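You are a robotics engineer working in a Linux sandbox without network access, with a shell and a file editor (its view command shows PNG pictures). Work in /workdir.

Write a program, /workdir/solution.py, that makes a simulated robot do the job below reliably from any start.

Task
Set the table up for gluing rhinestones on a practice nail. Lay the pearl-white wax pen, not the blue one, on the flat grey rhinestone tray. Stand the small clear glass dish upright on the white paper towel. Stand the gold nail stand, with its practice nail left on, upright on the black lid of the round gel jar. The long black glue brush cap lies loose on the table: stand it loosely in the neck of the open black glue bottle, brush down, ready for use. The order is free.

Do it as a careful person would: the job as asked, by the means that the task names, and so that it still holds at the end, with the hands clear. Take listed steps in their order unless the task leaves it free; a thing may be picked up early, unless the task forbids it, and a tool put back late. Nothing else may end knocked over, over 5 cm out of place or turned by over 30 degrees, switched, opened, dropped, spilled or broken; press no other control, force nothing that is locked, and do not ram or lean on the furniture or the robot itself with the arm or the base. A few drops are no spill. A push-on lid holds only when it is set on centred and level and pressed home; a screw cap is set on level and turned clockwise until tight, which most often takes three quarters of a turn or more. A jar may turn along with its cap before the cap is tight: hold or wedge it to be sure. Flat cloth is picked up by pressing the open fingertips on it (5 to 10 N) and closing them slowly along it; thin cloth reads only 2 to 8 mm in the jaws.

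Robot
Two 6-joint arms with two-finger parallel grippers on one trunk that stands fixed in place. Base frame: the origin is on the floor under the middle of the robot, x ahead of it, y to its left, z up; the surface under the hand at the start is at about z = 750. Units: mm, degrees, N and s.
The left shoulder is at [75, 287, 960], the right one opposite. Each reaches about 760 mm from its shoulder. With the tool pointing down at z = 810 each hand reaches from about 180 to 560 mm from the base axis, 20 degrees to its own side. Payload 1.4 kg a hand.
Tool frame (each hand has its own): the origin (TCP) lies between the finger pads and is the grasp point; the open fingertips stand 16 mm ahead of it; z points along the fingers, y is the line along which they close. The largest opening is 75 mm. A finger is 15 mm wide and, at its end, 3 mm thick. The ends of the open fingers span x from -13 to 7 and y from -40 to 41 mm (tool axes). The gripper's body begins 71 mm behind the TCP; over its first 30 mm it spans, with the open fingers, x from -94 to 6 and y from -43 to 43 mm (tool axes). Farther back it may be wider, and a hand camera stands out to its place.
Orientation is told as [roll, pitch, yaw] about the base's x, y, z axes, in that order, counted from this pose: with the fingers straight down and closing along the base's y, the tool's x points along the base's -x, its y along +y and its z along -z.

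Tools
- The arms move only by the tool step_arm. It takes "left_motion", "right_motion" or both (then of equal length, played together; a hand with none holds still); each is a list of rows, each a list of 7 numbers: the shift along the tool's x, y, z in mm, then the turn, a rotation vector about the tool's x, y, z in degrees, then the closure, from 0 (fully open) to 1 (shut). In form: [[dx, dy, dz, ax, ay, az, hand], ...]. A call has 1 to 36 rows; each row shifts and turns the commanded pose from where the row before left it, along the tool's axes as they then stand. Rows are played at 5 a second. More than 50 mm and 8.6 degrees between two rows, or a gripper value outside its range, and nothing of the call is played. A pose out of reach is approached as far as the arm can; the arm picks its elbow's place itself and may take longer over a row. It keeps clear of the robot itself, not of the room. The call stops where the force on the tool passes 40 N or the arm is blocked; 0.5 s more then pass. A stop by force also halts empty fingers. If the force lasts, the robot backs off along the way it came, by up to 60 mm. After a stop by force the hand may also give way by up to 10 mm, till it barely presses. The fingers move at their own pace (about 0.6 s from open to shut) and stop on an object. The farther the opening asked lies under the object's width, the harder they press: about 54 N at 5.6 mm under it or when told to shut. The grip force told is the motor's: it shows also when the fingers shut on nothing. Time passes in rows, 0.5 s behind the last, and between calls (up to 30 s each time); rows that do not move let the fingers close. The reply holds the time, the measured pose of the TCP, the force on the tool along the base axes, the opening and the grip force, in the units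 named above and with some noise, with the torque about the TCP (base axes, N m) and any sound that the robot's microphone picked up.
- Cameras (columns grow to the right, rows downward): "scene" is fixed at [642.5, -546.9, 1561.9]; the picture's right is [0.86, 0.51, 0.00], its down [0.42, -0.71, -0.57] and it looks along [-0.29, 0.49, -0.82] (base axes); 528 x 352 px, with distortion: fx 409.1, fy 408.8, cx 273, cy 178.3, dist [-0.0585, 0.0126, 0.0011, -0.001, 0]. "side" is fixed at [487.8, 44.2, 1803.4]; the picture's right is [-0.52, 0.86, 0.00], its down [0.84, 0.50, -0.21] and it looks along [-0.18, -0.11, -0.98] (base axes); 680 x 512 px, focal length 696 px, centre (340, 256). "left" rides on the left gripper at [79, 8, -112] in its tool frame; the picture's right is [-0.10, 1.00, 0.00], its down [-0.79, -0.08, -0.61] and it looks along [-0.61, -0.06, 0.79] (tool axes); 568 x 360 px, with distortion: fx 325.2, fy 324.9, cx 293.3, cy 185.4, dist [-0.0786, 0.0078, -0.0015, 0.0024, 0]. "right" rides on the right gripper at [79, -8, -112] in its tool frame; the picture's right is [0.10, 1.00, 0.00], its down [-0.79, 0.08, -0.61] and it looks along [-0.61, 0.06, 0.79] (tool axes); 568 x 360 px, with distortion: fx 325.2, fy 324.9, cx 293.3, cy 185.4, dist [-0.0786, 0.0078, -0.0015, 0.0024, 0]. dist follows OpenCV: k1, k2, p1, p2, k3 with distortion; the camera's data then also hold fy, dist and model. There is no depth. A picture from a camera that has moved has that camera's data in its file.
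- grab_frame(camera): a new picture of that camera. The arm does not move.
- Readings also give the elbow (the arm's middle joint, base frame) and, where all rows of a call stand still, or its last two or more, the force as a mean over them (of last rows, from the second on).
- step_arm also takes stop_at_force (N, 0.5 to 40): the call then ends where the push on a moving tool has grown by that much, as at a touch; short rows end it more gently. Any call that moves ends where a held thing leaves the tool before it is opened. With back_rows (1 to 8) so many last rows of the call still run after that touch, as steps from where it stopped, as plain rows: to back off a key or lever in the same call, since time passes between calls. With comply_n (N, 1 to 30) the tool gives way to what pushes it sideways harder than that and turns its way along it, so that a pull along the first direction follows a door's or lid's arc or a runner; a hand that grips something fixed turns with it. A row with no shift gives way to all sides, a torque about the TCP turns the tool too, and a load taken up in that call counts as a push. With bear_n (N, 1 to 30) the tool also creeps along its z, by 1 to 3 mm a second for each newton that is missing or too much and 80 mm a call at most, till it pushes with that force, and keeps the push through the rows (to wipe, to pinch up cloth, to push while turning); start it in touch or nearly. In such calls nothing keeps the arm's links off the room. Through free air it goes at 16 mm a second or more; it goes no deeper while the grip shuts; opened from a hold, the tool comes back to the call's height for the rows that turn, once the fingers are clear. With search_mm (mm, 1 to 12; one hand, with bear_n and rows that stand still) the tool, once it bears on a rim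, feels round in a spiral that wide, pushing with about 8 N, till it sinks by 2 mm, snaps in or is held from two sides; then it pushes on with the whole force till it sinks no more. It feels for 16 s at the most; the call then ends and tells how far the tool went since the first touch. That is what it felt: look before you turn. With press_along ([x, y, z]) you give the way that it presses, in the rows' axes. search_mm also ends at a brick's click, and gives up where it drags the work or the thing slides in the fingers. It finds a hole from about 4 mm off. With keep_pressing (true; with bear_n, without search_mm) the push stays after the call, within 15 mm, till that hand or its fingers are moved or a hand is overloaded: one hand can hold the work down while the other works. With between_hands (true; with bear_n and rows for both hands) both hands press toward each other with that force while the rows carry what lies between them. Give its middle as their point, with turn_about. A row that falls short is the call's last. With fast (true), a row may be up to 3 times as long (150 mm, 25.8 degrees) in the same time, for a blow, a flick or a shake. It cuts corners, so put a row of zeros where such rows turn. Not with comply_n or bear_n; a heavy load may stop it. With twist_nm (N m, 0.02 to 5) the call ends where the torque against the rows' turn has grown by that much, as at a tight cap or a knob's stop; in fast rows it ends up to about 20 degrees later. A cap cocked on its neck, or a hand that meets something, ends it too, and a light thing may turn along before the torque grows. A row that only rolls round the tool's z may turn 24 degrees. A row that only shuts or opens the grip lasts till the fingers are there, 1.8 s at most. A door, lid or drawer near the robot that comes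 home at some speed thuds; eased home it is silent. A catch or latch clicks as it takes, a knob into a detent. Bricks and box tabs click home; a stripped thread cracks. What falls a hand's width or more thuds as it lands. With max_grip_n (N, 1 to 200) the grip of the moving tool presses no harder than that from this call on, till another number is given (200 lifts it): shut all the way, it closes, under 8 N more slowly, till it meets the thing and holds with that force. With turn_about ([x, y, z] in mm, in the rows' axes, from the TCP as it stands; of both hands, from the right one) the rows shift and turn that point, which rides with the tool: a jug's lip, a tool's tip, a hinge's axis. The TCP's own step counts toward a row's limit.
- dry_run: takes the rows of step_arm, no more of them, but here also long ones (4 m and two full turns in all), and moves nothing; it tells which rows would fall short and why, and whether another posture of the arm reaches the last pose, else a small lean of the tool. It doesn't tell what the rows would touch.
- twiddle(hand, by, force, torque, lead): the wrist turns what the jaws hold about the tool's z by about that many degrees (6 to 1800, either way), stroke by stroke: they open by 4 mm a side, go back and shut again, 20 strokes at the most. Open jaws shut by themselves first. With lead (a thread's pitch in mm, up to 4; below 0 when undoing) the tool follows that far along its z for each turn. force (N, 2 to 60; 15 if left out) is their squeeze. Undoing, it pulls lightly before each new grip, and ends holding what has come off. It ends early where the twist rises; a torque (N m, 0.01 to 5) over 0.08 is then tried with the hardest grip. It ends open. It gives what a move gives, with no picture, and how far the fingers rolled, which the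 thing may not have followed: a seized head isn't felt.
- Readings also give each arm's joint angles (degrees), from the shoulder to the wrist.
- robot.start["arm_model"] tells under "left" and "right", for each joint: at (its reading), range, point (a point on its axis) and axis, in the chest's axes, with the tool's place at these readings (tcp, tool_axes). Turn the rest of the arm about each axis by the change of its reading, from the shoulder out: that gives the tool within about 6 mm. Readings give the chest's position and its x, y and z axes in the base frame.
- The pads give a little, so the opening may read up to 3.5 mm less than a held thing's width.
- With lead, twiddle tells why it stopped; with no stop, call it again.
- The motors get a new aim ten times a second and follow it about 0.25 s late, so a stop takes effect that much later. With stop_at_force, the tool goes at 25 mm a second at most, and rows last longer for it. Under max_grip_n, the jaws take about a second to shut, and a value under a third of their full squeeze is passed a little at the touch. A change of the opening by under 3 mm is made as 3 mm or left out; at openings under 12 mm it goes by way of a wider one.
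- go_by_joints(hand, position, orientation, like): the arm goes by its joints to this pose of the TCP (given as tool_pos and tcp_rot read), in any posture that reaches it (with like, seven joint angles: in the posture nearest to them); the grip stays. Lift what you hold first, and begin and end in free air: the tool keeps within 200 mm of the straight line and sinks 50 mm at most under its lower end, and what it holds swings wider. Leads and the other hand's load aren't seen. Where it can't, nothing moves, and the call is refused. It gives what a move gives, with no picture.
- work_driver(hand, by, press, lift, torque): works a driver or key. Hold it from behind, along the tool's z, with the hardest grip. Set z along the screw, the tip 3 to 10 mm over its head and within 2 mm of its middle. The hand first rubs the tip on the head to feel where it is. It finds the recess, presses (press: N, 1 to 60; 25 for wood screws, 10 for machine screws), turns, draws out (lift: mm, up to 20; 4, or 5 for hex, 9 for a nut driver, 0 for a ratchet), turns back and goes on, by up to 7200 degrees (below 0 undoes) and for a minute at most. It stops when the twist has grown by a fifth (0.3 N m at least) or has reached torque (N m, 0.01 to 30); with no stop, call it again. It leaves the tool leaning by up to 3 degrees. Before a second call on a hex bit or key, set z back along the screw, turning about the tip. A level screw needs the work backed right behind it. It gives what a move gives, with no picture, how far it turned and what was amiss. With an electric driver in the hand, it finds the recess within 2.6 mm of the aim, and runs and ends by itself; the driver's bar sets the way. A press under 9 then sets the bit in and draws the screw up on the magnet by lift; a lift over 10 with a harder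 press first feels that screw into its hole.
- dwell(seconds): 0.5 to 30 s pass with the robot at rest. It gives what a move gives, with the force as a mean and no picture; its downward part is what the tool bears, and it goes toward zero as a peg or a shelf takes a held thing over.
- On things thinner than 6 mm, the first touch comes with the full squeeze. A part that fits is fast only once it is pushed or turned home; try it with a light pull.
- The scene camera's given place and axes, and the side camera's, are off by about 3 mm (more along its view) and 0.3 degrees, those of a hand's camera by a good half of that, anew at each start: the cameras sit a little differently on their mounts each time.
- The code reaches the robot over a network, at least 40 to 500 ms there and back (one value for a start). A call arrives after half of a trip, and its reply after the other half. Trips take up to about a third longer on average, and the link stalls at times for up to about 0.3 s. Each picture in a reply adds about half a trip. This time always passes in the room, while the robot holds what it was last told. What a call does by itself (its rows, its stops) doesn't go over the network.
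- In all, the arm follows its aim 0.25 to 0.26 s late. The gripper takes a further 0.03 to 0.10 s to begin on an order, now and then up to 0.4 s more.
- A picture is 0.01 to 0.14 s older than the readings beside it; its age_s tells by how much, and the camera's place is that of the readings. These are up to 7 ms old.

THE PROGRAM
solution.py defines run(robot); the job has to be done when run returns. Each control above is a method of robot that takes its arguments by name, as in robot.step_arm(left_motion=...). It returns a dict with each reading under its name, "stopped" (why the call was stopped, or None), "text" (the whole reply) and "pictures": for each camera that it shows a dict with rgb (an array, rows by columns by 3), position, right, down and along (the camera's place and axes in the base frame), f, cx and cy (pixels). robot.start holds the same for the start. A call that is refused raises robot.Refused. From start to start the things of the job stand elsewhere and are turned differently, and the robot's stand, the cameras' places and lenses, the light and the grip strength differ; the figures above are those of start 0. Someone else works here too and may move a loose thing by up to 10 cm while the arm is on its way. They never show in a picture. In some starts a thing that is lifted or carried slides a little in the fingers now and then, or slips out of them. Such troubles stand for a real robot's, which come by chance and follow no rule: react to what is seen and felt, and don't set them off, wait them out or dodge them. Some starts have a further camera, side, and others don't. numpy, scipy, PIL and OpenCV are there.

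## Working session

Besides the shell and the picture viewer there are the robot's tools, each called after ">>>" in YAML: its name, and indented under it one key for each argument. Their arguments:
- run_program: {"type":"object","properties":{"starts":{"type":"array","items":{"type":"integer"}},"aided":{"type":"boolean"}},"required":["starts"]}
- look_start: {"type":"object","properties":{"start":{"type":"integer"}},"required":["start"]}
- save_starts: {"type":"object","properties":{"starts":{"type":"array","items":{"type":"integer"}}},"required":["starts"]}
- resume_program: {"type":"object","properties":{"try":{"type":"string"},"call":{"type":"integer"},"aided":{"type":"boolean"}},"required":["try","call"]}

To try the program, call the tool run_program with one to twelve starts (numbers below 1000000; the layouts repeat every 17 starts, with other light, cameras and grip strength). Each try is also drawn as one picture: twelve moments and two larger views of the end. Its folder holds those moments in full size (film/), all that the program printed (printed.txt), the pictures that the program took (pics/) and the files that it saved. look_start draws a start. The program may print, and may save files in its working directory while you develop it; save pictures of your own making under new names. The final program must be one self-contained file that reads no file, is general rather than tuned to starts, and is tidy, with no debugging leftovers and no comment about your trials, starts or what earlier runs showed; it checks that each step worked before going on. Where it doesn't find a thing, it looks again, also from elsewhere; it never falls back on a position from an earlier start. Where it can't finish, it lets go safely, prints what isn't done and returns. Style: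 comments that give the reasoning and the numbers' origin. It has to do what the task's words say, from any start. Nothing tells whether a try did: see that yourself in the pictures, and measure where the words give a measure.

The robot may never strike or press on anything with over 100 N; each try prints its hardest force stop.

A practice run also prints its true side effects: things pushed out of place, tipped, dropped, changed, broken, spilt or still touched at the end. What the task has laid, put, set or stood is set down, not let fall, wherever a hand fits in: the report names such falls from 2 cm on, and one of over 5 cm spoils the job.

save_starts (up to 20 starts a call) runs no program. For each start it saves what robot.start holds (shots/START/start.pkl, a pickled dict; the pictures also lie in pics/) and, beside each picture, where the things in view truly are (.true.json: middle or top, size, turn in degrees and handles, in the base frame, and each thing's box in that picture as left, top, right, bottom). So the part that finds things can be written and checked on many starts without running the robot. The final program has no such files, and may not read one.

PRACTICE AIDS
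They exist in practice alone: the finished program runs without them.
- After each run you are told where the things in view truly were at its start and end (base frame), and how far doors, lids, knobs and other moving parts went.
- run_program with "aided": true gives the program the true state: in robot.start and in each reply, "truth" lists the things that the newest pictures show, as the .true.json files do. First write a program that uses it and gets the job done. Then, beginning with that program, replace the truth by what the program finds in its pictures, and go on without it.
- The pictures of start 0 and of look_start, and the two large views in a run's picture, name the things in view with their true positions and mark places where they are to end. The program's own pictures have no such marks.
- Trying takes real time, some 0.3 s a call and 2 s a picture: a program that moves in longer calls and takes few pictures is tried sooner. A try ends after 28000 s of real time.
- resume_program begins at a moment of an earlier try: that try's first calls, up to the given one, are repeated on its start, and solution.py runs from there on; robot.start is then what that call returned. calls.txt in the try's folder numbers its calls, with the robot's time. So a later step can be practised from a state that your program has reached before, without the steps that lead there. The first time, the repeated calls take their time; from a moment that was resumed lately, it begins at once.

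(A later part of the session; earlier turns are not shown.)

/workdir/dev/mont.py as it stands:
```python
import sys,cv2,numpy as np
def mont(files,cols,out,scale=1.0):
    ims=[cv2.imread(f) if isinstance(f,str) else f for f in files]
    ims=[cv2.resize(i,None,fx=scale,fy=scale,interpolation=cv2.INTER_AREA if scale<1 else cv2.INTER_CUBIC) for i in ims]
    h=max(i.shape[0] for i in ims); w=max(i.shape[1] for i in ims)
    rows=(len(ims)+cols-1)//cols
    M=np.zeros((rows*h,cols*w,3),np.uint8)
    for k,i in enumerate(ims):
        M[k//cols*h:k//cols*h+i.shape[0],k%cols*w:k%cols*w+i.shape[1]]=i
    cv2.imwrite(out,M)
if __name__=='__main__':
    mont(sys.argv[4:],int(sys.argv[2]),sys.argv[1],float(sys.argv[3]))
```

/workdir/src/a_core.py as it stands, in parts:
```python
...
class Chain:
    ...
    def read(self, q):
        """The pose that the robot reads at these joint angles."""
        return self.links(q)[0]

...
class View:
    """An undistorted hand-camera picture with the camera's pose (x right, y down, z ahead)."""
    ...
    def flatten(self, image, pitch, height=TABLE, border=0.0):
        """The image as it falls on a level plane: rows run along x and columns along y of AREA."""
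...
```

>>> run_program:
  starts: [18,19,20,21,22,23,24,25,26]
  aided: true

```text
start 18: the program ran to its end; ended at 136 s after 60 calls; force stops 0; side effects: none; picture: runs/007_start18/film.png
truly, at the start (base frame, mm): pearl wax pen middle [238.0, 8.0, 755.0], turned -101.0 degrees; rhinestone tray middle [339.0, 161.0, 754.0], turned -92.0 degrees; dappen dish middle [375.0, 293.0, 764.0], turned -48.0 degrees; paper towel middle [469.0, 160.0, 751.0], its own corners [[506.0, 231.0, 750.0], [506.0, 231.0, 751.0], [541.0, 127.0, 751.0], [541.0, 127.0, 750.0]], 53% lying open; gold nail stand middle [400.0, -320.0, 768.0], turned 90.0 degrees; gel jar lid middle [446.0, -184.0, 789.0], turned 90.0 degrees; glue brush cap middle [368.0, -20.0, 759.0], turned 90.0 degrees; nail glue bottle middle [428.0, -69.0, 778.0], turned 18.0 degrees; primer brush cap middle [333.0, -225.0, 787.0], turned 98.0 degrees; primer bottle middle [333.0, -225.0, 774.0], turned 98.0 degrees; liner brush middle [374.0, -169.0, 755.0], turned 23.0 degrees; cotton swab middle [286.0, -229.0, 752.0], turned -168.0 degrees; blue wax pen middle [333.0, -244.0, 756.0], turned -173.0 degrees; nail drill handpiece middle [265.0, 247.0, 766.0], turned 90.0 degrees; builder gel jar middle [446.0, -184.0, 770.0], turned 90.0 degrees; handpiece cradle middle [265.0, 250.0, 761.0], turned 90.0 degrees
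truly, at the end (base frame, mm): pearl wax pen middle [238.0, 8.0, 755.0], turned -101.0 degrees; rhinestone tray middle [339.0, 161.0, 754.0], turned -92.0 degrees; dappen dish middle [375.0, 293.0, 764.0], turned -48.0 degrees; paper towel middle [469.0, 160.0, 751.0], its own corners [[506.0, 231.0, 750.0], [506.0, 231.0, 751.0], [541.0, 127.0, 751.0], [541.0, 127.0, 750.0]], 53% lying open; gold nail stand middle [400.0, -320.0, 768.0], turned 90.0 degrees; gel jar lid middle [446.0, -184.0, 789.0], turned 90.0 degrees; glue brush cap middle [368.0, -20.0, 759.0], turned 90.0 degrees; nail glue bottle middle [428.0, -69.0, 778.0], turned 18.0 degrees; direction slider middle [303.0, -440.0, 825.0], slid to 0.0 (shut 0.0, open 14.0); drill power switch middle [344.0, -432.0, 822.0], turned to -13.0 degrees (shut -13.0, open 13.0); sanding band middle [265.0, 331.0, 766.0], turned to -0.0 degrees (shut 0.0, open 360.0); cherry brush cap middle [365.0, 385.0, 789.0], turned 76.0 degrees; primer brush cap middle [333.0, -225.0, 787.0], turned 98.0 degrees; nail drill handpiece middle [265.0, 247.0, 766.0], turned 90.0 degrees; handpiece cradle middle [265.0, 250.0, 761.0], turned 90.0 degrees; rose brush cap middle [373.0, 435.0, 789.0], turned 84.0 degrees
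truly, parts that move: sanding band turns from 0 (shut) to 360 (open) degrees: -0 at the start, -0 to -0 on the way, -0 at the end; direction slider slides from 0 (shut) to 14 (open) mm: 0 at the start, 0 to 0 on the way, 0 at the end; drill power switch turns from -13 (shut) to 13 (open) degrees: -13 at the start, -13 to -13 on the way, -13 at the end; speed dial turns from 0 (shut) to 270 (open) degrees: 0 at the start, 0 to 0 on the way, 0 at the end
views 20 ties 74
drift [ 0.10  0.12  0.26  0.33  1.39  0.14  0.25  0.46  0.65]
real 252 cpu 49 calls 60

start 19: the program ran to its end; ended at 143 s after 60 calls; force stops 0; side effects: none; picture: runs/007_start19/film.png
truly, at the start (base frame, mm): pearl wax pen middle [343.0, 60.0, 755.0], turned 13.0 degrees; rhinestone tray middle [380.0, 170.0, 754.0], turned 90.0 degrees; dappen dish middle [424.0, 299.0, 764.0], turned -122.0 degrees; paper towel middle [519.0, 161.0, 751.0], its own corners [[556.0, 231.0, 750.0], [556.0, 231.0, 751.0], [591.0, 127.0, 751.0], [591.0, 127.0, 750.0]], 53% lying open; gold nail stand middle [450.0, -320.0, 768.0], turned 90.0 degrees; gel jar lid middle [496.0, -184.0, 789.0], turned 90.0 degrees; glue brush cap middle [418.0, -20.0, 759.0], turned 90.0 degrees; nail glue bottle middle [359.0, -73.0, 778.0], turned -55.0 degrees; primer brush cap middle [383.0, -225.0, 787.0], turned 98.0 degrees; primer bottle middle [383.0, -225.0, 774.0], turned 98.0 degrees; nail drill handpiece middle [315.0, 247.0, 766.0], turned 90.0 degrees; cotton swab middle [336.0, -229.0, 752.0], turned -168.0 degrees; liner brush middle [424.0, -169.0, 755.0], turned 23.0 degrees; handpiece cradle middle [315.0, 250.0, 761.0], turned 90.0 degrees; blue wax pen middle [383.0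, -244.0, 756.0], turned -173.0 degrees; builder gel jar middle [496.0, -184.0, 770.0], turned 90.0 degrees
truly, at the end (base frame, mm): pearl wax pen middle [343.0, 60.0, 755.0], turned 13.0 degrees; rhinestone tray middle [380.0, 170.0, 754.0], turned 90.0 degrees; dappen dish middle [424.0, 299.0, 764.0], turned -122.0 degrees; paper towel middle [519.0, 161.0, 751.0], its own corners [[556.0, 231.0, 750.0], [556.0, 231.0, 751.0], [591.0, 127.0, 751.0], [591.0, 127.0, 750.0]], 53% lying open; gold nail stand middle [450.0, -320.0, 768.0], turned 90.0 degrees; gel jar lid middle [496.0, -184.0, 789.0], turned 90.0 degrees; glue brush cap middle [418.0, -20.0, 759.0], turned 90.0 degrees; nail glue bottle middle [359.0, -73.0, 778.0], turned -55.0 degrees; direction slider middle [353.0, -440.0, 825.0], slid to 0.0 (shut 0.0, open 14.0); sanding band middle [315.0, 331.0, 766.0], turned to -0.0 degrees (shut 0.0, open 360.0); nail drill handpiece middle [315.0, 247.0, 766.0], turned 90.0 degrees; drill power switch middle [394.0, -432.0, 822.0], turned to -13.0 degrees (shut -13.0, open 13.0); handpiece cradle middle [315.0, 250.0, 761.0], turned 90.0 degrees; primer brush cap middle [383.0, -225.0, 787.0], turned 98.0 degrees; cherry brush cap middle [415.0, 385.0, 789.0], turned 76.0 degrees; cotton swab middle [336.0, -229.0, 752.0], turned -168.0 degrees
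truly, parts that move: sanding band turns from 0 (shut) to 360 (open) degrees: -0 at the start, -0 to -0 on the way, -0 at the end; direction slider slides from 0 (shut) to 14 (open) mm: 0 at the start, 0 to 0 on the way, 0 at the end; drill power switch turns from -13 (shut) to 13 (open) degrees: -13 at the start, -13 to -13 on the way, -13 at the end; speed dial turns from 0 (shut) to 270 (open) degrees: 0 at the start, 0 to 0 on the way, 0 at the end
views 20 ties 77
drift [ 0.06  0.41  0.50  0.27  0.11  0.14  0.42  0.51  0.38]
real 244 cpu 51 calls 60

start 20: the program ran to its end; ended at 144 s after 60 calls; force stops 0; side effects: none; picture: runs/007_start20/film.png
truly, at the start (base frame, mm): pearl wax pen middle [428.0, 31.0, 755.0], turned 174.0 degrees; rhinestone tray middle [379.0, 147.0, 754.0], turned 81.0 degrees; dappen dish middle [338.0, 377.0, 764.0], turned 126.0 degrees; paper towel middle [519.0, 161.0, 751.0], its own corners [[556.0, 231.0, 750.0], [556.0, 231.0, 751.0], [591.0, 127.0, 751.0], [591.0, 127.0, 750.0]], 53% lying open; gold nail stand middle [450.0, -320.0, 768.0], turned 90.0 degrees; gel jar lid middle [496.0, -184.0, 789.0], turned 90.0 degrees; glue brush cap middle [418.0, -20.0, 759.0], turned 90.0 degrees; nail glue bottle middle [472.0, -76.0, 778.0], turned -97.0 degrees; primer brush cap middle [383.0, -225.0, 787.0], turned 98.0 degrees; nail drill handpiece middle [315.0, 247.0, 766.0], turned 90.0 degrees; large blue rhinestone middle [369.0, 165.0, 755.0], turned -20.0 degrees; handpiece cradle middle [315.0, 250.0, 761.0], turned 90.0 degrees; primer bottle middle [383.0, -225.0, 774.0], turned 98.0 degrees; liner brush middle [424.0, -169.0, 755.0], turned 23.0 degrees; cotton swab middle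 [336.0, -229.0, 752.0], turned -168.0 degrees; blue wax pen middle [383.0, -244.0, 756.0], turned -173.0 degrees
truly, at the end (base frame, mm): pearl wax pen middle [428.0, 31.0, 755.0], turned 174.0 degrees; rhinestone tray middle [379.0, 147.0, 754.0], turned 81.0 degrees; dappen dish middle [338.0, 377.0, 764.0], turned 126.0 degrees; paper towel middle [519.0, 161.0, 751.0], its own corners [[556.0, 231.0, 750.0], [556.0, 231.0, 751.0], [591.0, 127.0, 751.0], [591.0, 127.0, 750.0]], 53% lying open; gold nail stand middle [450.0, -320.0, 768.0], turned 90.0 degrees; gel jar lid middle [496.0, -184.0, 789.0], turned 90.0 degrees; glue brush cap middle [418.0, -20.0, 759.0], turned 90.0 degrees; nail glue bottle middle [472.0, -76.0, 778.0], turned -97.0 degrees; direction slider middle [353.0, -440.0, 825.0], slid to 0.0 (shut 0.0, open 14.0); nail drill handpiece middle [315.0, 247.0, 766.0], turned 90.0 degrees; drill power switch middle [394.0, -432.0, 822.0], turned to -13.0 degrees (shut -13.0, open 13.0); primer brush cap middle [383.0, -225.0, 787.0], turned 98.0 degrees; handpiece cradle middle [315.0, 250.0, 761.0], turned 90.0 degrees; cherry brush cap middle [415.0, 385.0, 789.0], turned 76.0 degrees; cotton swab middle [336.0, -229.0, 752.0], turned -168.0 degrees; primer bottle middle [383.0, -225.0, 774.0], turned 98.0 degrees
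truly, parts that move: sanding band turns from 0 (shut) to 360 (open) degrees: -0 at the start, -0 to -0 on the way, -0 at the end; direction slider slides from 0 (shut) to 14 (open) mm: 0 at the start, 0 to 0 on the way, 0 at the end; drill power switch turns from -13 (shut) to 13 (open) degrees: -13 at the start, -13 to -13 on the way, -13 at the end; speed dial turns from 0 (shut) to 270 (open) degrees: 0 at the start, 0 to 0 on the way, 0 at the end
views 20 ties 76
drift [ 0.08  0.57  0.14  0.23  1.15  0.27  0.47  0.12  0.48]
real 247 cpu 50 calls 60

start 21: the program ran to its end; ended at 135 s after 60 calls; force stops 0; side effects: none; picture: runs/007_start21/film.png
truly, at the start (base frame, mm): pearl wax pen middle [397.0, 3.0, 755.0], turned 178.0 degrees; rhinestone tray middle [394.0, 97.0, 754.0], turned -108.0 degrees; dappen dish middle [385.0, 194.0, 764.0], turned -101.0 degrees; paper towel middle [519.0, 110.0, 751.0], its own corners [[556.0, 181.0, 750.0], [556.0, 181.0, 751.0], [591.0, 77.0, 751.0], [591.0, 77.0, 750.0]], 53% lying open; gold nail stand middle [450.0, -370.0, 768.0], turned 90.0 degrees; gel jar lid middle [496.0, -234.0, 789.0], turned 90.0 degrees; glue brush cap middle [417.0, -70.0, 759.0], turned 90.0 degrees; nail glue bottle middle [470.0, -141.0, 778.0], turned 149.0 degrees; primer brush cap middle [383.0, -275.0, 787.0], turned 98.0 degrees; primer bottle middle [383.0, -275.0, 774.0], turned 98.0 degrees; cotton swab middle [336.0, -279.0, 752.0], turned -168.0 degrees; blue wax pen middle [383.0, -294.0, 756.0], turned -173.0 degrees; liner brush middle [424.0, -219.0, 755.0], turned 23.0 degrees; nail drill handpiece middle [315.0, 197.0, 766.0], turned 90.0 degrees; handpiece cradle middle [315.0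, 200.0, 761.0], turned 90.0 degrees; practice nail middle [450.0, -370.0, 786.0], turned 90.0 degrees
truly, at the end (base frame, mm): pearl wax pen middle [397.0, 3.0, 755.0], turned 178.0 degrees; rhinestone tray middle [394.0, 97.0, 754.0], turned -108.0 degrees; dappen dish middle [385.0, 194.0, 764.0], turned -101.0 degrees; paper towel middle [519.0, 110.0, 751.0], its own corners [[556.0, 181.0, 750.0], [556.0, 181.0, 751.0], [591.0, 77.0, 751.0], [591.0, 77.0, 750.0]], 53% lying open; gold nail stand middle [450.0, -370.0, 768.0], turned 90.0 degrees; gel jar lid middle [496.0, -234.0, 789.0], turned 90.0 degrees; glue brush cap middle [417.0, -70.0, 759.0], turned 90.0 degrees; nail glue bottle middle [470.0, -141.0, 778.0], turned 149.0 degrees; sanding band middle [315.0, 281.0, 766.0], turned to -0.0 degrees (shut 0.0, open 360.0); primer brush cap middle [383.0, -275.0, 787.0], turned 98.0 degrees; cherry brush cap middle [415.0, 335.0, 789.0], turned 76.0 degrees; cotton swab middle [336.0, -279.0, 752.0], turned -168.0 degrees; direction slider middle [353.0, -490.0, 825.0], slid to 0.0 (shut 0.0, open 14.0); primer bottle middle [383.0, -275.0, 774.0], turned 98.0 degrees; rose brush cap middle [423.0, 385.0, 789.0], turned 84.0 degrees; blue wax pen middle [383.0, -294.0, 756.0], turned -173.0 degrees
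truly, parts that move: sanding band turns from 0 (shut) to 360 (open) degrees: -0 at the start, -0 to -0 on the way, -0 at the end; direction slider slides from 0 (shut) to 14 (open) mm: 0 at the start, 0 to 0 on the way, 0 at the end; drill power switch turns from -13 (shut) to 13 (open) degrees: -13 at the start, -13 to -13 on the way, -13 at the end; rhinestone box lid turns from 0 (shut) to 115 (open) degrees: -0 at the start, -0 to -0 on the way, -0 at the end; speed dial turns from 0 (shut) to 270 (open) degrees: 0 at the start, 0 to 0 on the way, 0 at the end
views 20 ties 76
drift [ 0.12  0.20  0.69  0.23  1.01  0.47  0.33  0.59  0.73]
real 239 cpu 47 calls 60

start 22: the program ran to its end; ended at 136 s after 60 calls; force stops 0; side effects: none; picture: runs/007_start22/film.png
truly, at the start (base frame, mm): pearl wax pen middle [476.0, 117.0, 755.0], turned 168.0 degrees; rhinestone tray middle [430.0, 220.0, 754.0], turned 90.0 degrees; dappen dish middle [447.0, 313.0, 764.0], turned -17.0 degrees; paper towel middle [569.0, 210.0, 751.0], its own corners [[606.0, 281.0, 750.0], [606.0, 281.0, 751.0], [641.0, 177.0, 751.0], [641.0, 177.0, 750.0]], 53% lying open; gold nail stand middle [500.0, -270.0, 768.0], turned 90.0 degrees; gel jar lid middle [546.0, -134.0, 789.0], turned 90.0 degrees; glue brush cap middle [467.0, 30.0, 759.0], turned 90.0 degrees; nail glue bottle middle [387.0, 2.0, 778.0], turned -88.0 degrees; nail drill handpiece middle [365.0, 297.0, 766.0], turned 90.0 degrees; primer brush cap middle [433.0, -175.0, 787.0], turned 98.0 degrees; handpiece cradle middle [365.0, 300.0, 761.0], turned 90.0 degrees; cotton swab middle [386.0, -179.0, 752.0], turned -168.0 degrees; primer bottle middle [433.0, -175.0, 774.0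], turned 98.0 degrees; liner brush middle [474.0, -119.0, 755.0], turned 23.0 degrees; blue wax pen middle [433.0, -194.0, 756.0], turned -173.0 degrees; coiled cord middle [305.0, -89.0, 678.0]
truly, at the end (base frame, mm): pearl wax pen middle [476.0, 117.0, 755.0], turned 168.0 degrees; rhinestone tray middle [430.0, 220.0, 754.0], turned 90.0 degrees; dappen dish middle [447.0, 313.0, 764.0], turned -17.0 degrees; paper towel middle [569.0, 210.0, 751.0], its own corners [[606.0, 281.0, 750.0], [606.0, 281.0, 751.0], [641.0, 177.0, 751.0], [641.0, 177.0, 750.0]], 53% lying open; gold nail stand middle [500.0, -270.0, 768.0], turned 90.0 degrees; gel jar lid middle [546.0, -134.0, 789.0], turned 90.0 degrees; glue brush cap middle [467.0, 30.0, 759.0], turned 90.0 degrees; nail glue bottle middle [387.0, 2.0, 778.0], turned -88.0 degrees; direction slider middle [403.0, -390.0, 825.0], slid to 0.0 (shut 0.0, open 14.0); nail drill handpiece middle [365.0, 297.0, 766.0], turned 90.0 degrees; sanding band middle [365.0, 381.0, 766.0], turned to -0.0 degrees (shut 0.0, open 360.0); handpiece cradle middle [365.0, 300.0, 761.0], turned 90.0 degrees; drill power switch middle [443.0, -382.0, 822.0], turned to -13.0 degrees (shut -13.0, open 13.0); speed dial middle [442.0, -441.0, 826.0], turned to 0.0 degrees (shut 0.0, open 270.0); nail drill control box middle [425.0, -420.0, 785.0], turned 90.0 degrees; primer brush cap middle [433.0, -175.0, 787.0], turned 98.0 degrees
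truly, parts that move: sanding band turns from 0 (shut) to 360 (open) degrees: -0 at the start, -0 to -0 on the way, -0 at the end; direction slider slides from 0 (shut) to 14 (open) mm: 0 at the start, 0 to 0 on the way, 0 at the end; drill power switch turns from -13 (shut) to 13 (open) degrees: -13 at the start, -13 to -13 on the way, -13 at the end; speed dial turns from 0 (shut) to 270 (open) degrees: 0 at the start, 0 to 0 on the way, 0 at the end
views 20 ties 75
drift [ 0.22  0.29  0.10  0.81  0.60  0.10  0.37  0.31  0.96]
real 222 cpu 45 calls 60

start 23: the program ran to its end; ended at 138 s after 60 calls; force stops 0; side effects: none; picture: runs/007_start23/film.png
truly, at the start (base frame, mm): pearl wax pen middle [336.0, 24.0, 755.0], turned 103.0 degrees; rhinestone tray middle [380.0, 170.0, 754.0], turned 90.0 degrees; dappen dish middle [436.0, 280.0, 764.0], turned 129.0 degrees; paper towel middle [519.0, 160.0, 751.0], its own corners [[556.0, 231.0, 750.0], [556.0, 231.0, 751.0], [591.0, 127.0, 751.0], [591.0, 127.0, 750.0]], 53% lying open; gold nail stand middle [450.0, -320.0, 768.0], turned 90.0 degrees; gel jar lid middle [496.0, -184.0, 789.0], turned 90.0 degrees; glue brush cap middle [417.0, -20.0, 759.0], turned 90.0 degrees; nail glue bottle middle [406.0, -98.0, 778.0], turned -29.0 degrees; primer brush cap middle [383.0, -225.0, 787.0], turned 98.0 degrees; nail drill handpiece middle [315.0, 247.0, 766.0], turned 90.0 degrees; handpiece cradle middle [315.0, 250.0, 761.0], turned 90.0 degrees; primer bottle middle [383.0, -225.0, 774.0], turned 98.0 degrees; cotton swab middle [336.0, -229.0, 752.0], turned -168.0 degrees; liner brush middle [424.0, -169.0, 755.0], turned 23.0 degrees; blue wax pen middle [383.0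, -244.0, 756.0], turned -173.0 degrees; sanding band middle [315.0, 331.0, 766.0], turned to -0.0 degrees (shut 0.0, open 360.0)
truly, at the end (base frame, mm): pearl wax pen middle [336.0, 24.0, 755.0], turned 103.0 degrees; rhinestone tray middle [380.0, 170.0, 754.0], turned 90.0 degrees; dappen dish middle [436.0, 280.0, 764.0], turned 129.0 degrees; paper towel middle [519.0, 160.0, 751.0], its own corners [[556.0, 231.0, 750.0], [556.0, 231.0, 751.0], [591.0, 127.0, 751.0], [591.0, 127.0, 750.0]], 53% lying open; gold nail stand middle [450.0, -320.0, 768.0], turned 90.0 degrees; gel jar lid middle [496.0, -184.0, 789.0], turned 90.0 degrees; glue brush cap middle [417.0, -20.0, 759.0], turned 90.0 degrees; nail glue bottle middle [406.0, -98.0, 778.0], turned -29.0 degrees; sanding band middle [315.0, 331.0, 766.0], turned to -0.0 degrees (shut 0.0, open 360.0); direction slider middle [353.0, -440.0, 825.0], slid to 0.0 (shut 0.0, open 14.0); nail drill handpiece middle [315.0, 247.0, 766.0], turned 90.0 degrees; drill power switch middle [393.0, -432.0, 822.0], turned to -13.0 degrees (shut -13.0, open 13.0); handpiece cradle middle [315.0, 250.0, 761.0], turned 90.0 degrees; primer brush cap middle [383.0, -225.0, 787.0], turned 98.0 degrees; cherry brush cap middle [415.0, 385.0, 789.0], turned 76.0 degrees; cotton swab middle [336.0, -229.0, 752.0], turned -168.0 degrees
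truly, parts that move: sanding band turns from 0 (shut) to 360 (open) degrees: -0 at the start, -0 to -0 on the way, -0 at the end; direction slider slides from 0 (shut) to 14 (open) mm: 0 at the start, 0 to 0 on the way, 0 at the end; drill power switch turns from -13 (shut) to 13 (open) degrees: -13 at the start, -13 to -13 on the way, -13 at the end; speed dial turns from 0 (shut) to 270 (open) degrees: 0 at the start, 0 to 0 on the way, 0 at the end
views 20 ties 77
drift [ 0.11  0.48  0.33  0.43  0.26  0.18  0.66  0.20  0.19]
real 240 cpu 47 calls 60

start 24: the program ran to its end; ended at 135 s after 60 calls; force stops 0; side effects: none; picture: runs/007_start24/film.png
truly, at the start (base frame, mm): pearl wax pen middle [431.0, 60.0, 755.0], turned 176.0 degrees; rhinestone tray middle [394.0, 132.0, 754.0], turned 92.0 degrees; dappen dish middle [313.0, 375.0, 764.0], turned 92.0 degrees; paper towel middle [519.0, 161.0, 751.0], its own corners [[556.0, 231.0, 750.0], [556.0, 231.0, 751.0], [591.0, 127.0, 751.0], [591.0, 127.0, 750.0]], 53% lying open; gold nail stand middle [450.0, -320.0, 768.0], turned 90.0 degrees; gel jar lid middle [496.0, -184.0, 789.0], turned 90.0 degrees; glue brush cap middle [418.0, -20.0, 759.0], turned 90.0 degrees; nail glue bottle middle [391.0, -69.0, 778.0], turned -78.0 degrees; nail drill handpiece middle [315.0, 247.0, 766.0], turned 90.0 degrees; handpiece cradle middle [315.0, 250.0, 761.0], turned 90.0 degrees; primer brush cap middle [383.0, -225.0, 787.0], turned 98.0 degrees; sanding band middle [315.0, 331.0, 766.0], turned to -0.0 degrees (shut 0.0, open 360.0); primer bottle middle [383.0, -225.0, 774.0], turned 98.0 degrees; cotton swab middle [336.0, -229.0, 752.0], turned -168.0 degrees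; liner brush middle [424.0, -169.0, 755.0], turned 23.0 degrees; blue wax pen middle [383.0, -244.0, 756.0], turned -173.0 degrees
truly, at the end (base frame, mm): pearl wax pen middle [431.0, 60.0, 755.0], turned 176.0 degrees; rhinestone tray middle [394.0, 132.0, 754.0], turned 92.0 degrees; dappen dish middle [313.0, 375.0, 764.0], turned 92.0 degrees; paper towel middle [519.0, 161.0, 751.0], its own corners [[556.0, 231.0, 750.0], [556.0, 231.0, 751.0], [591.0, 127.0, 751.0], [591.0, 127.0, 750.0]], 53% lying open; gold nail stand middle [450.0, -320.0, 768.0], turned 90.0 degrees; gel jar lid middle [496.0, -184.0, 789.0], turned 90.0 degrees; glue brush cap middle [418.0, -20.0, 759.0], turned 90.0 degrees; nail glue bottle middle [391.0, -69.0, 778.0], turned -78.0 degrees; sanding band middle [315.0, 331.0, 766.0], turned to -0.0 degrees (shut 0.0, open 360.0); direction slider middle [353.0, -440.0, 825.0], slid to 0.0 (shut 0.0, open 14.0); nail drill handpiece middle [315.0, 247.0, 766.0], turned 90.0 degrees; drill power switch middle [394.0, -432.0, 822.0], turned to -13.0 degrees (shut -13.0, open 13.0); primer brush cap middle [383.0, -225.0, 787.0], turned 98.0 degrees; handpiece cradle middle [315.0, 250.0, 761.0], turned 90.0 degrees; cherry brush cap middle [415.0, 385.0, 789.0], turned 76.0 degrees; cotton swab middle [336.0, -229.0, 752.0], turned -168.0 degrees
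truly, parts that move: sanding band turns from 0 (shut) to 360 (open) degrees: -0 at the start, -0 to -0 on the way, -0 at the end; direction slider slides from 0 (shut) to 14 (open) mm: 0 at the start, 0 to 0 on the way, 0 at the end; drill power switch turns from -13 (shut) to 13 (open) degrees: -13 at the start, -13 to -13 on the way, -13 at the end; speed dial turns from 0 (shut) to 270 (open) degrees: 0 at the start, 0 to 0 on the way, 0 at the end
views 20 ties 76
drift [ 0.18  0.56  0.44  0.13  0.83  0.09  0.44  0.13  0.45]
real 237 cpu 50 calls 60

start 25: the program ran to its end; ended at 145 s after 60 calls; force stops 0; side effects: none; picture: runs/007_start25/film.png
truly, at the start (base frame, mm): pearl wax pen middle [306.0, -109.0, 755.0], turned -90.0 degrees; rhinestone tray middle [383.0, 144.0, 754.0], turned -96.0 degrees; dappen dish middle [305.0, 316.0, 764.0], turned -81.0 degrees; paper towel middle [519.0, 111.0, 751.0], its own corners [[556.0, 181.0, 750.0], [556.0, 181.0, 751.0], [591.0, 77.0, 751.0], [591.0, 77.0, 750.0]], 53% lying open; gold nail stand middle [450.0, -370.0, 768.0], turned 90.0 degrees; gel jar lid middle [496.0, -234.0, 789.0], turned 90.0 degrees; glue brush cap middle [418.0, -70.0, 759.0], turned 90.0 degrees; nail glue bottle middle [427.0, -141.0, 778.0], turned -72.0 degrees; nail drill handpiece middle [315.0, 197.0, 766.0], turned 90.0 degrees; primer brush cap middle [383.0, -275.0, 787.0], turned 98.0 degrees; handpiece cradle middle [315.0, 200.0, 761.0], turned 90.0 degrees; primer bottle middle [383.0, -275.0, 774.0], turned 98.0 degrees; cotton swab middle [336.0, -279.0, 752.0], turned -168.0 degrees; liner brush middle [424.0, -219.0, 755.0], turned 23.0 degrees; sanding band middle [315.0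, 281.0, 766.0], turned to -0.0 degrees (shut 0.0, open 360.0); blue wax pen middle [383.0, -294.0, 756.0], turned -173.0 degrees
truly, at the end (base frame, mm): pearl wax pen middle [306.0, -109.0, 755.0], turned -90.0 degrees; rhinestone tray middle [383.0, 144.0, 754.0], turned -96.0 degrees; dappen dish middle [305.0, 316.0, 764.0], turned -81.0 degrees; paper towel middle [519.0, 111.0, 751.0], its own corners [[556.0, 181.0, 750.0], [556.0, 181.0, 751.0], [591.0, 77.0, 751.0], [591.0, 77.0, 750.0]], 53% lying open; gold nail stand middle [450.0, -370.0, 768.0], turned 90.0 degrees; gel jar lid middle [496.0, -234.0, 789.0], turned 90.0 degrees; glue brush cap middle [418.0, -70.0, 759.0], turned 90.0 degrees; nail glue bottle middle [427.0, -141.0, 778.0], turned -72.0 degrees; sanding band middle [315.0, 281.0, 766.0], turned to -0.0 degrees (shut 0.0, open 360.0); primer brush cap middle [383.0, -275.0, 787.0], turned 98.0 degrees; cherry brush cap middle [415.0, 335.0, 789.0], turned 76.0 degrees; cotton swab middle [336.0, -279.0, 752.0], turned -168.0 degrees; direction slider middle [353.0, -490.0, 825.0], slid to 0.0 (shut 0.0, open 14.0); rose brush cap middle [423.0, 385.0, 789.0], turned 84.0 degrees; primer bottle middle [383.0, -275.0, 774.0], turned 98.0 degrees; blue wax pen middle [383.0, -294.0, 756.0], turned -173.0 degrees
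truly, parts that move: sanding band turns from 0 (shut) to 360 (open) degrees: -0 at the start, -0 to -0 on the way, -0 at the end; direction slider slides from 0 (shut) to 14 (open) mm: 0 at the start, 0 to 0 on the way, 0 at the end; drill power switch turns from -13 (shut) to 13 (open) degrees: -13 at the start, -13 to -13 on the way, -13 at the end; rhinestone box lid turns from 0 (shut) to 115 (open) degrees: -0 at the start, -0 to -0 on the way, -0 at the end; speed dial turns from 0 (shut) to 270 (open) degrees: 0 at the start, 0 to 0 on the way, 0 at the end
views 20 ties 78
drift [ 0.29  0.29  0.41  0.18  0.59  0.46  0.36  0.23  0.07]
real 248 cpu 50 calls 60

start 26: the program ran to its end; ended at 137 s after 60 calls; force stops 0; side effects: none; picture: runs/007_start26/film.png
truly, at the start (base frame, mm): pearl wax pen middle [242.0, -17.0, 755.0], turned 102.0 degrees; rhinestone tray middle [324.0, 107.0, 754.0], turned 177.0 degrees; dappen dish middle [300.0, 444.0, 764.0], turned -110.0 degrees; paper towel middle [469.0, 210.0, 751.0], its own corners [[506.0, 281.0, 750.0], [506.0, 281.0, 751.0], [541.0, 177.0, 751.0], [541.0, 177.0, 750.0]], 53% lying open; gold nail stand middle [400.0, -270.0, 768.0], turned 90.0 degrees; gel jar lid middle [446.0, -134.0, 789.0], turned 90.0 degrees; glue brush cap middle [367.0, 30.0, 759.0], turned 90.0 degrees; nail glue bottle middle [455.0, -24.0, 778.0], turned -126.0 degrees; primer brush cap middle [333.0, -175.0, 787.0], turned 98.0 degrees; large blue rhinestone middle [307.0, 95.0, 755.0], turned 76.0 degrees; primer bottle middle [333.0, -175.0, 774.0], turned 98.0 degrees; nail drill handpiece middle [265.0, 297.0, 766.0], turned 90.0 degrees; liner brush middle [374.0, -119.0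, 755.0], turned 23.0 degrees; cotton swab middle [286.0, -179.0, 752.0], turned -168.0 degrees; handpiece cradle middle [265.0, 300.0, 761.0], turned 90.0 degrees; blue wax pen middle [333.0, -194.0, 756.0], turned -173.0 degrees
truly, at the end (base frame, mm): pearl wax pen middle [242.0, -17.0, 755.0], turned 102.0 degrees; rhinestone tray middle [324.0, 107.0, 754.0], turned 177.0 degrees; dappen dish middle [300.0, 444.0, 764.0], turned -110.0 degrees; paper towel middle [469.0, 210.0, 751.0], its own corners [[506.0, 281.0, 750.0], [506.0, 281.0, 751.0], [541.0, 177.0, 751.0], [541.0, 177.0, 750.0]], 53% lying open; gold nail stand middle [400.0, -270.0, 768.0], turned 90.0 degrees; gel jar lid middle [446.0, -134.0, 789.0], turned 90.0 degrees; glue brush cap middle [367.0, 30.0, 759.0], turned 90.0 degrees; nail glue bottle middle [455.0, -24.0, 778.0], turned -126.0 degrees; direction slider middle [303.0, -390.0, 825.0], slid to 0.0 (shut 0.0, open 14.0); drill power switch middle [343.0, -382.0, 822.0], turned to -13.0 degrees (shut -13.0, open 13.0); speed dial middle [342.0, -441.0, 826.0], turned to 0.0 degrees (shut 0.0, open 270.0); nail drill handpiece middle [265.0, 297.0, 766.0], turned 90.0 degrees; sanding band middle [265.0, 381.0, 766.0], turned to -0.0 degrees (shut 0.0, open 360.0); handpiece cradle middle [265.0, 300.0, 761.0], turned 90.0 degrees; nail drill control box middle [325.0, -420.0, 785.0], turned 90.0 degrees; cherry brush cap middle [365.0, 435.0, 789.0], turned 76.0 degrees
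truly, parts that move: sanding band turns from 0 (shut) to 360 (open) degrees: -0 at the start, -0 to -0 on the way, -0 at the end; direction slider slides from 0 (shut) to 14 (open) mm: 0 at the start, 0 to 0 on the way, 0 at the end; drill power switch turns from -13 (shut) to 13 (open) degrees: -13 at the start, -13 to -13 on the way, -13 at the end; speed dial turns from 0 (shut) to 270 (open) degrees: 0 at the start, 0 to 0 on the way, 0 at the end
views 20 ties 72
drift [ 0.18  0.64  0.22  0.14  1.23  0.14  0.39  0.34  0.23]
real 247 cpu 50 calls 60
```

```bash
cd /workdir; cat > dev/load.py <<'E'
import sys,pickle,glob,time,os
os.chdir('/workdir')
for f in sorted(glob.glob('src/[a-c]_*.py')): exec(compile(open(f).read(),f,'exec'))
sys.path.insert(0,'dev')
from mont import mont
np.set_printoptions(precision=2,suppress=True,linewidth=190,sign=' ',floatmode='fixed')
def toview(d):
    v=View.__new__(View); v.__dict__.update(d); v.cache={}; return v
def load(run):
    D=pickle.load(open(run+'/log.pkl','rb'))
    return [toview(d) for d in D['survey']],[(n,toview(d)) for n,d in D['close']],D['truth']
RUNS=sorted(glob.glob('runs/00[78]_start*'),key=lambda r:int(r.split('start')[1]))
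def bgr(x): return np.ascontiguousarray(np.clip(x,0,255).astype('u1')[...,::-1])
E
cat > dev/v1.py <<'E'
exec(open('/workdir/dev/load.py').read())
out=[]
for run in RUNS[:6]:
    S,C,T=load(run)
    st=[]
    for v in S:
        im=v.rgb.astype('f4'); im[~v.clear]=np.nan
        st.append(v.flatten(im,1.5,755,np.nan))
    out.append(bgr(np.nan_to_num(np.nanmedian(st,0))))
mont(out,2,'v/a.png')
E
python dev/v1.py 2>&1 | tail -3
```

```text
/workdir/dev/v1.py:9: RuntimeWarning: All-NaN slice encountered
  out.append(bgr(np.nan_to_num(np.nanmedian(st,0))))
```

View /workdir/v/a.png

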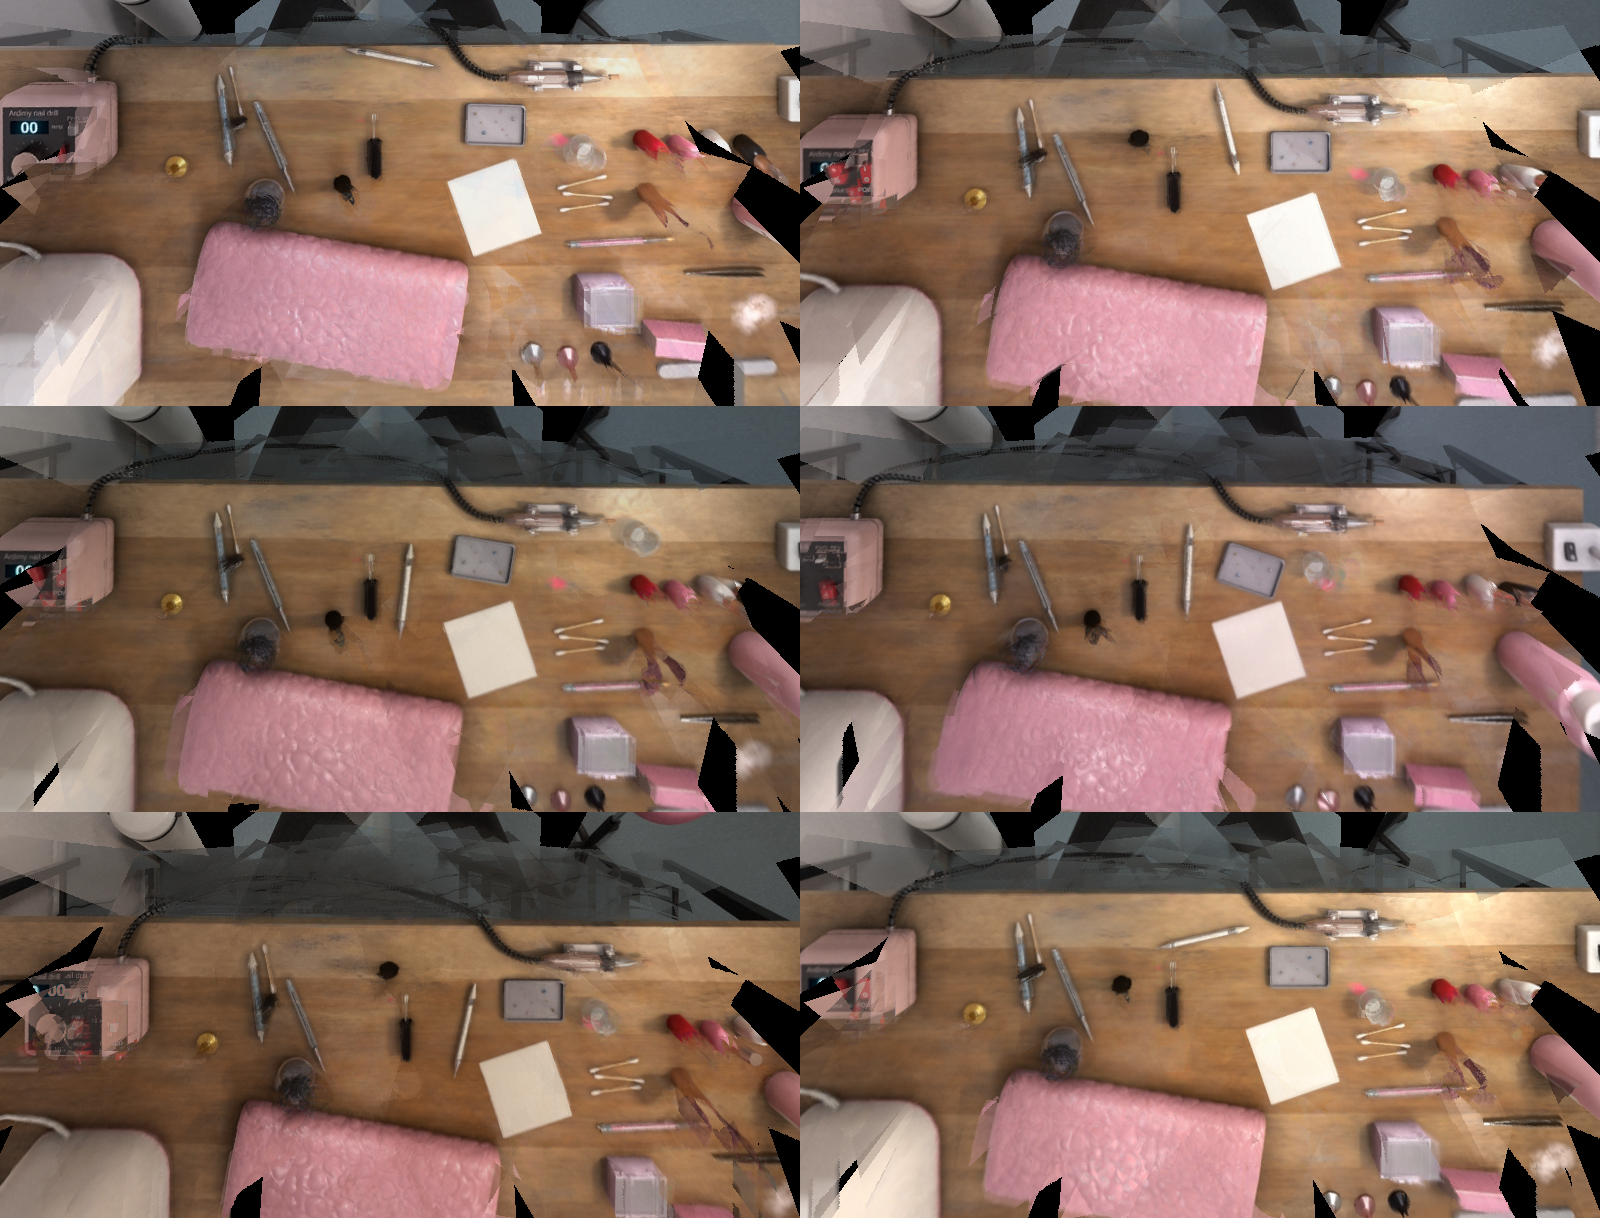

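```bash
cd /workdir; python - <<'E'
import pickle,sys,numpy as np,cv2
sys.path.insert(0,'dev')
from mont import mont
D=pickle.load(open('runs/003_start6/log.pkl','rb'))
P=[e['pic']['rgb'][...,::-1] for e in D['log'] if e['kind']=='pic']
mont([P[9],P[10],P[4],P[12]],2,'v/b.png',1.0)
def crop(k,x,y,w,h,s): return cv2.resize(P[k][y:y+h,x:x+w],None,fx=s,fy=s,interpolation=cv2.INTER_CUBIC)
mont([crop(2,235,70,80,100,5),crop(3,280,85,80,100,5),crop(7,115,15,225,100,4),crop(15,235,55,110,110,4.5)],2,'v/a.png')
E
```

```text
(no output)
```

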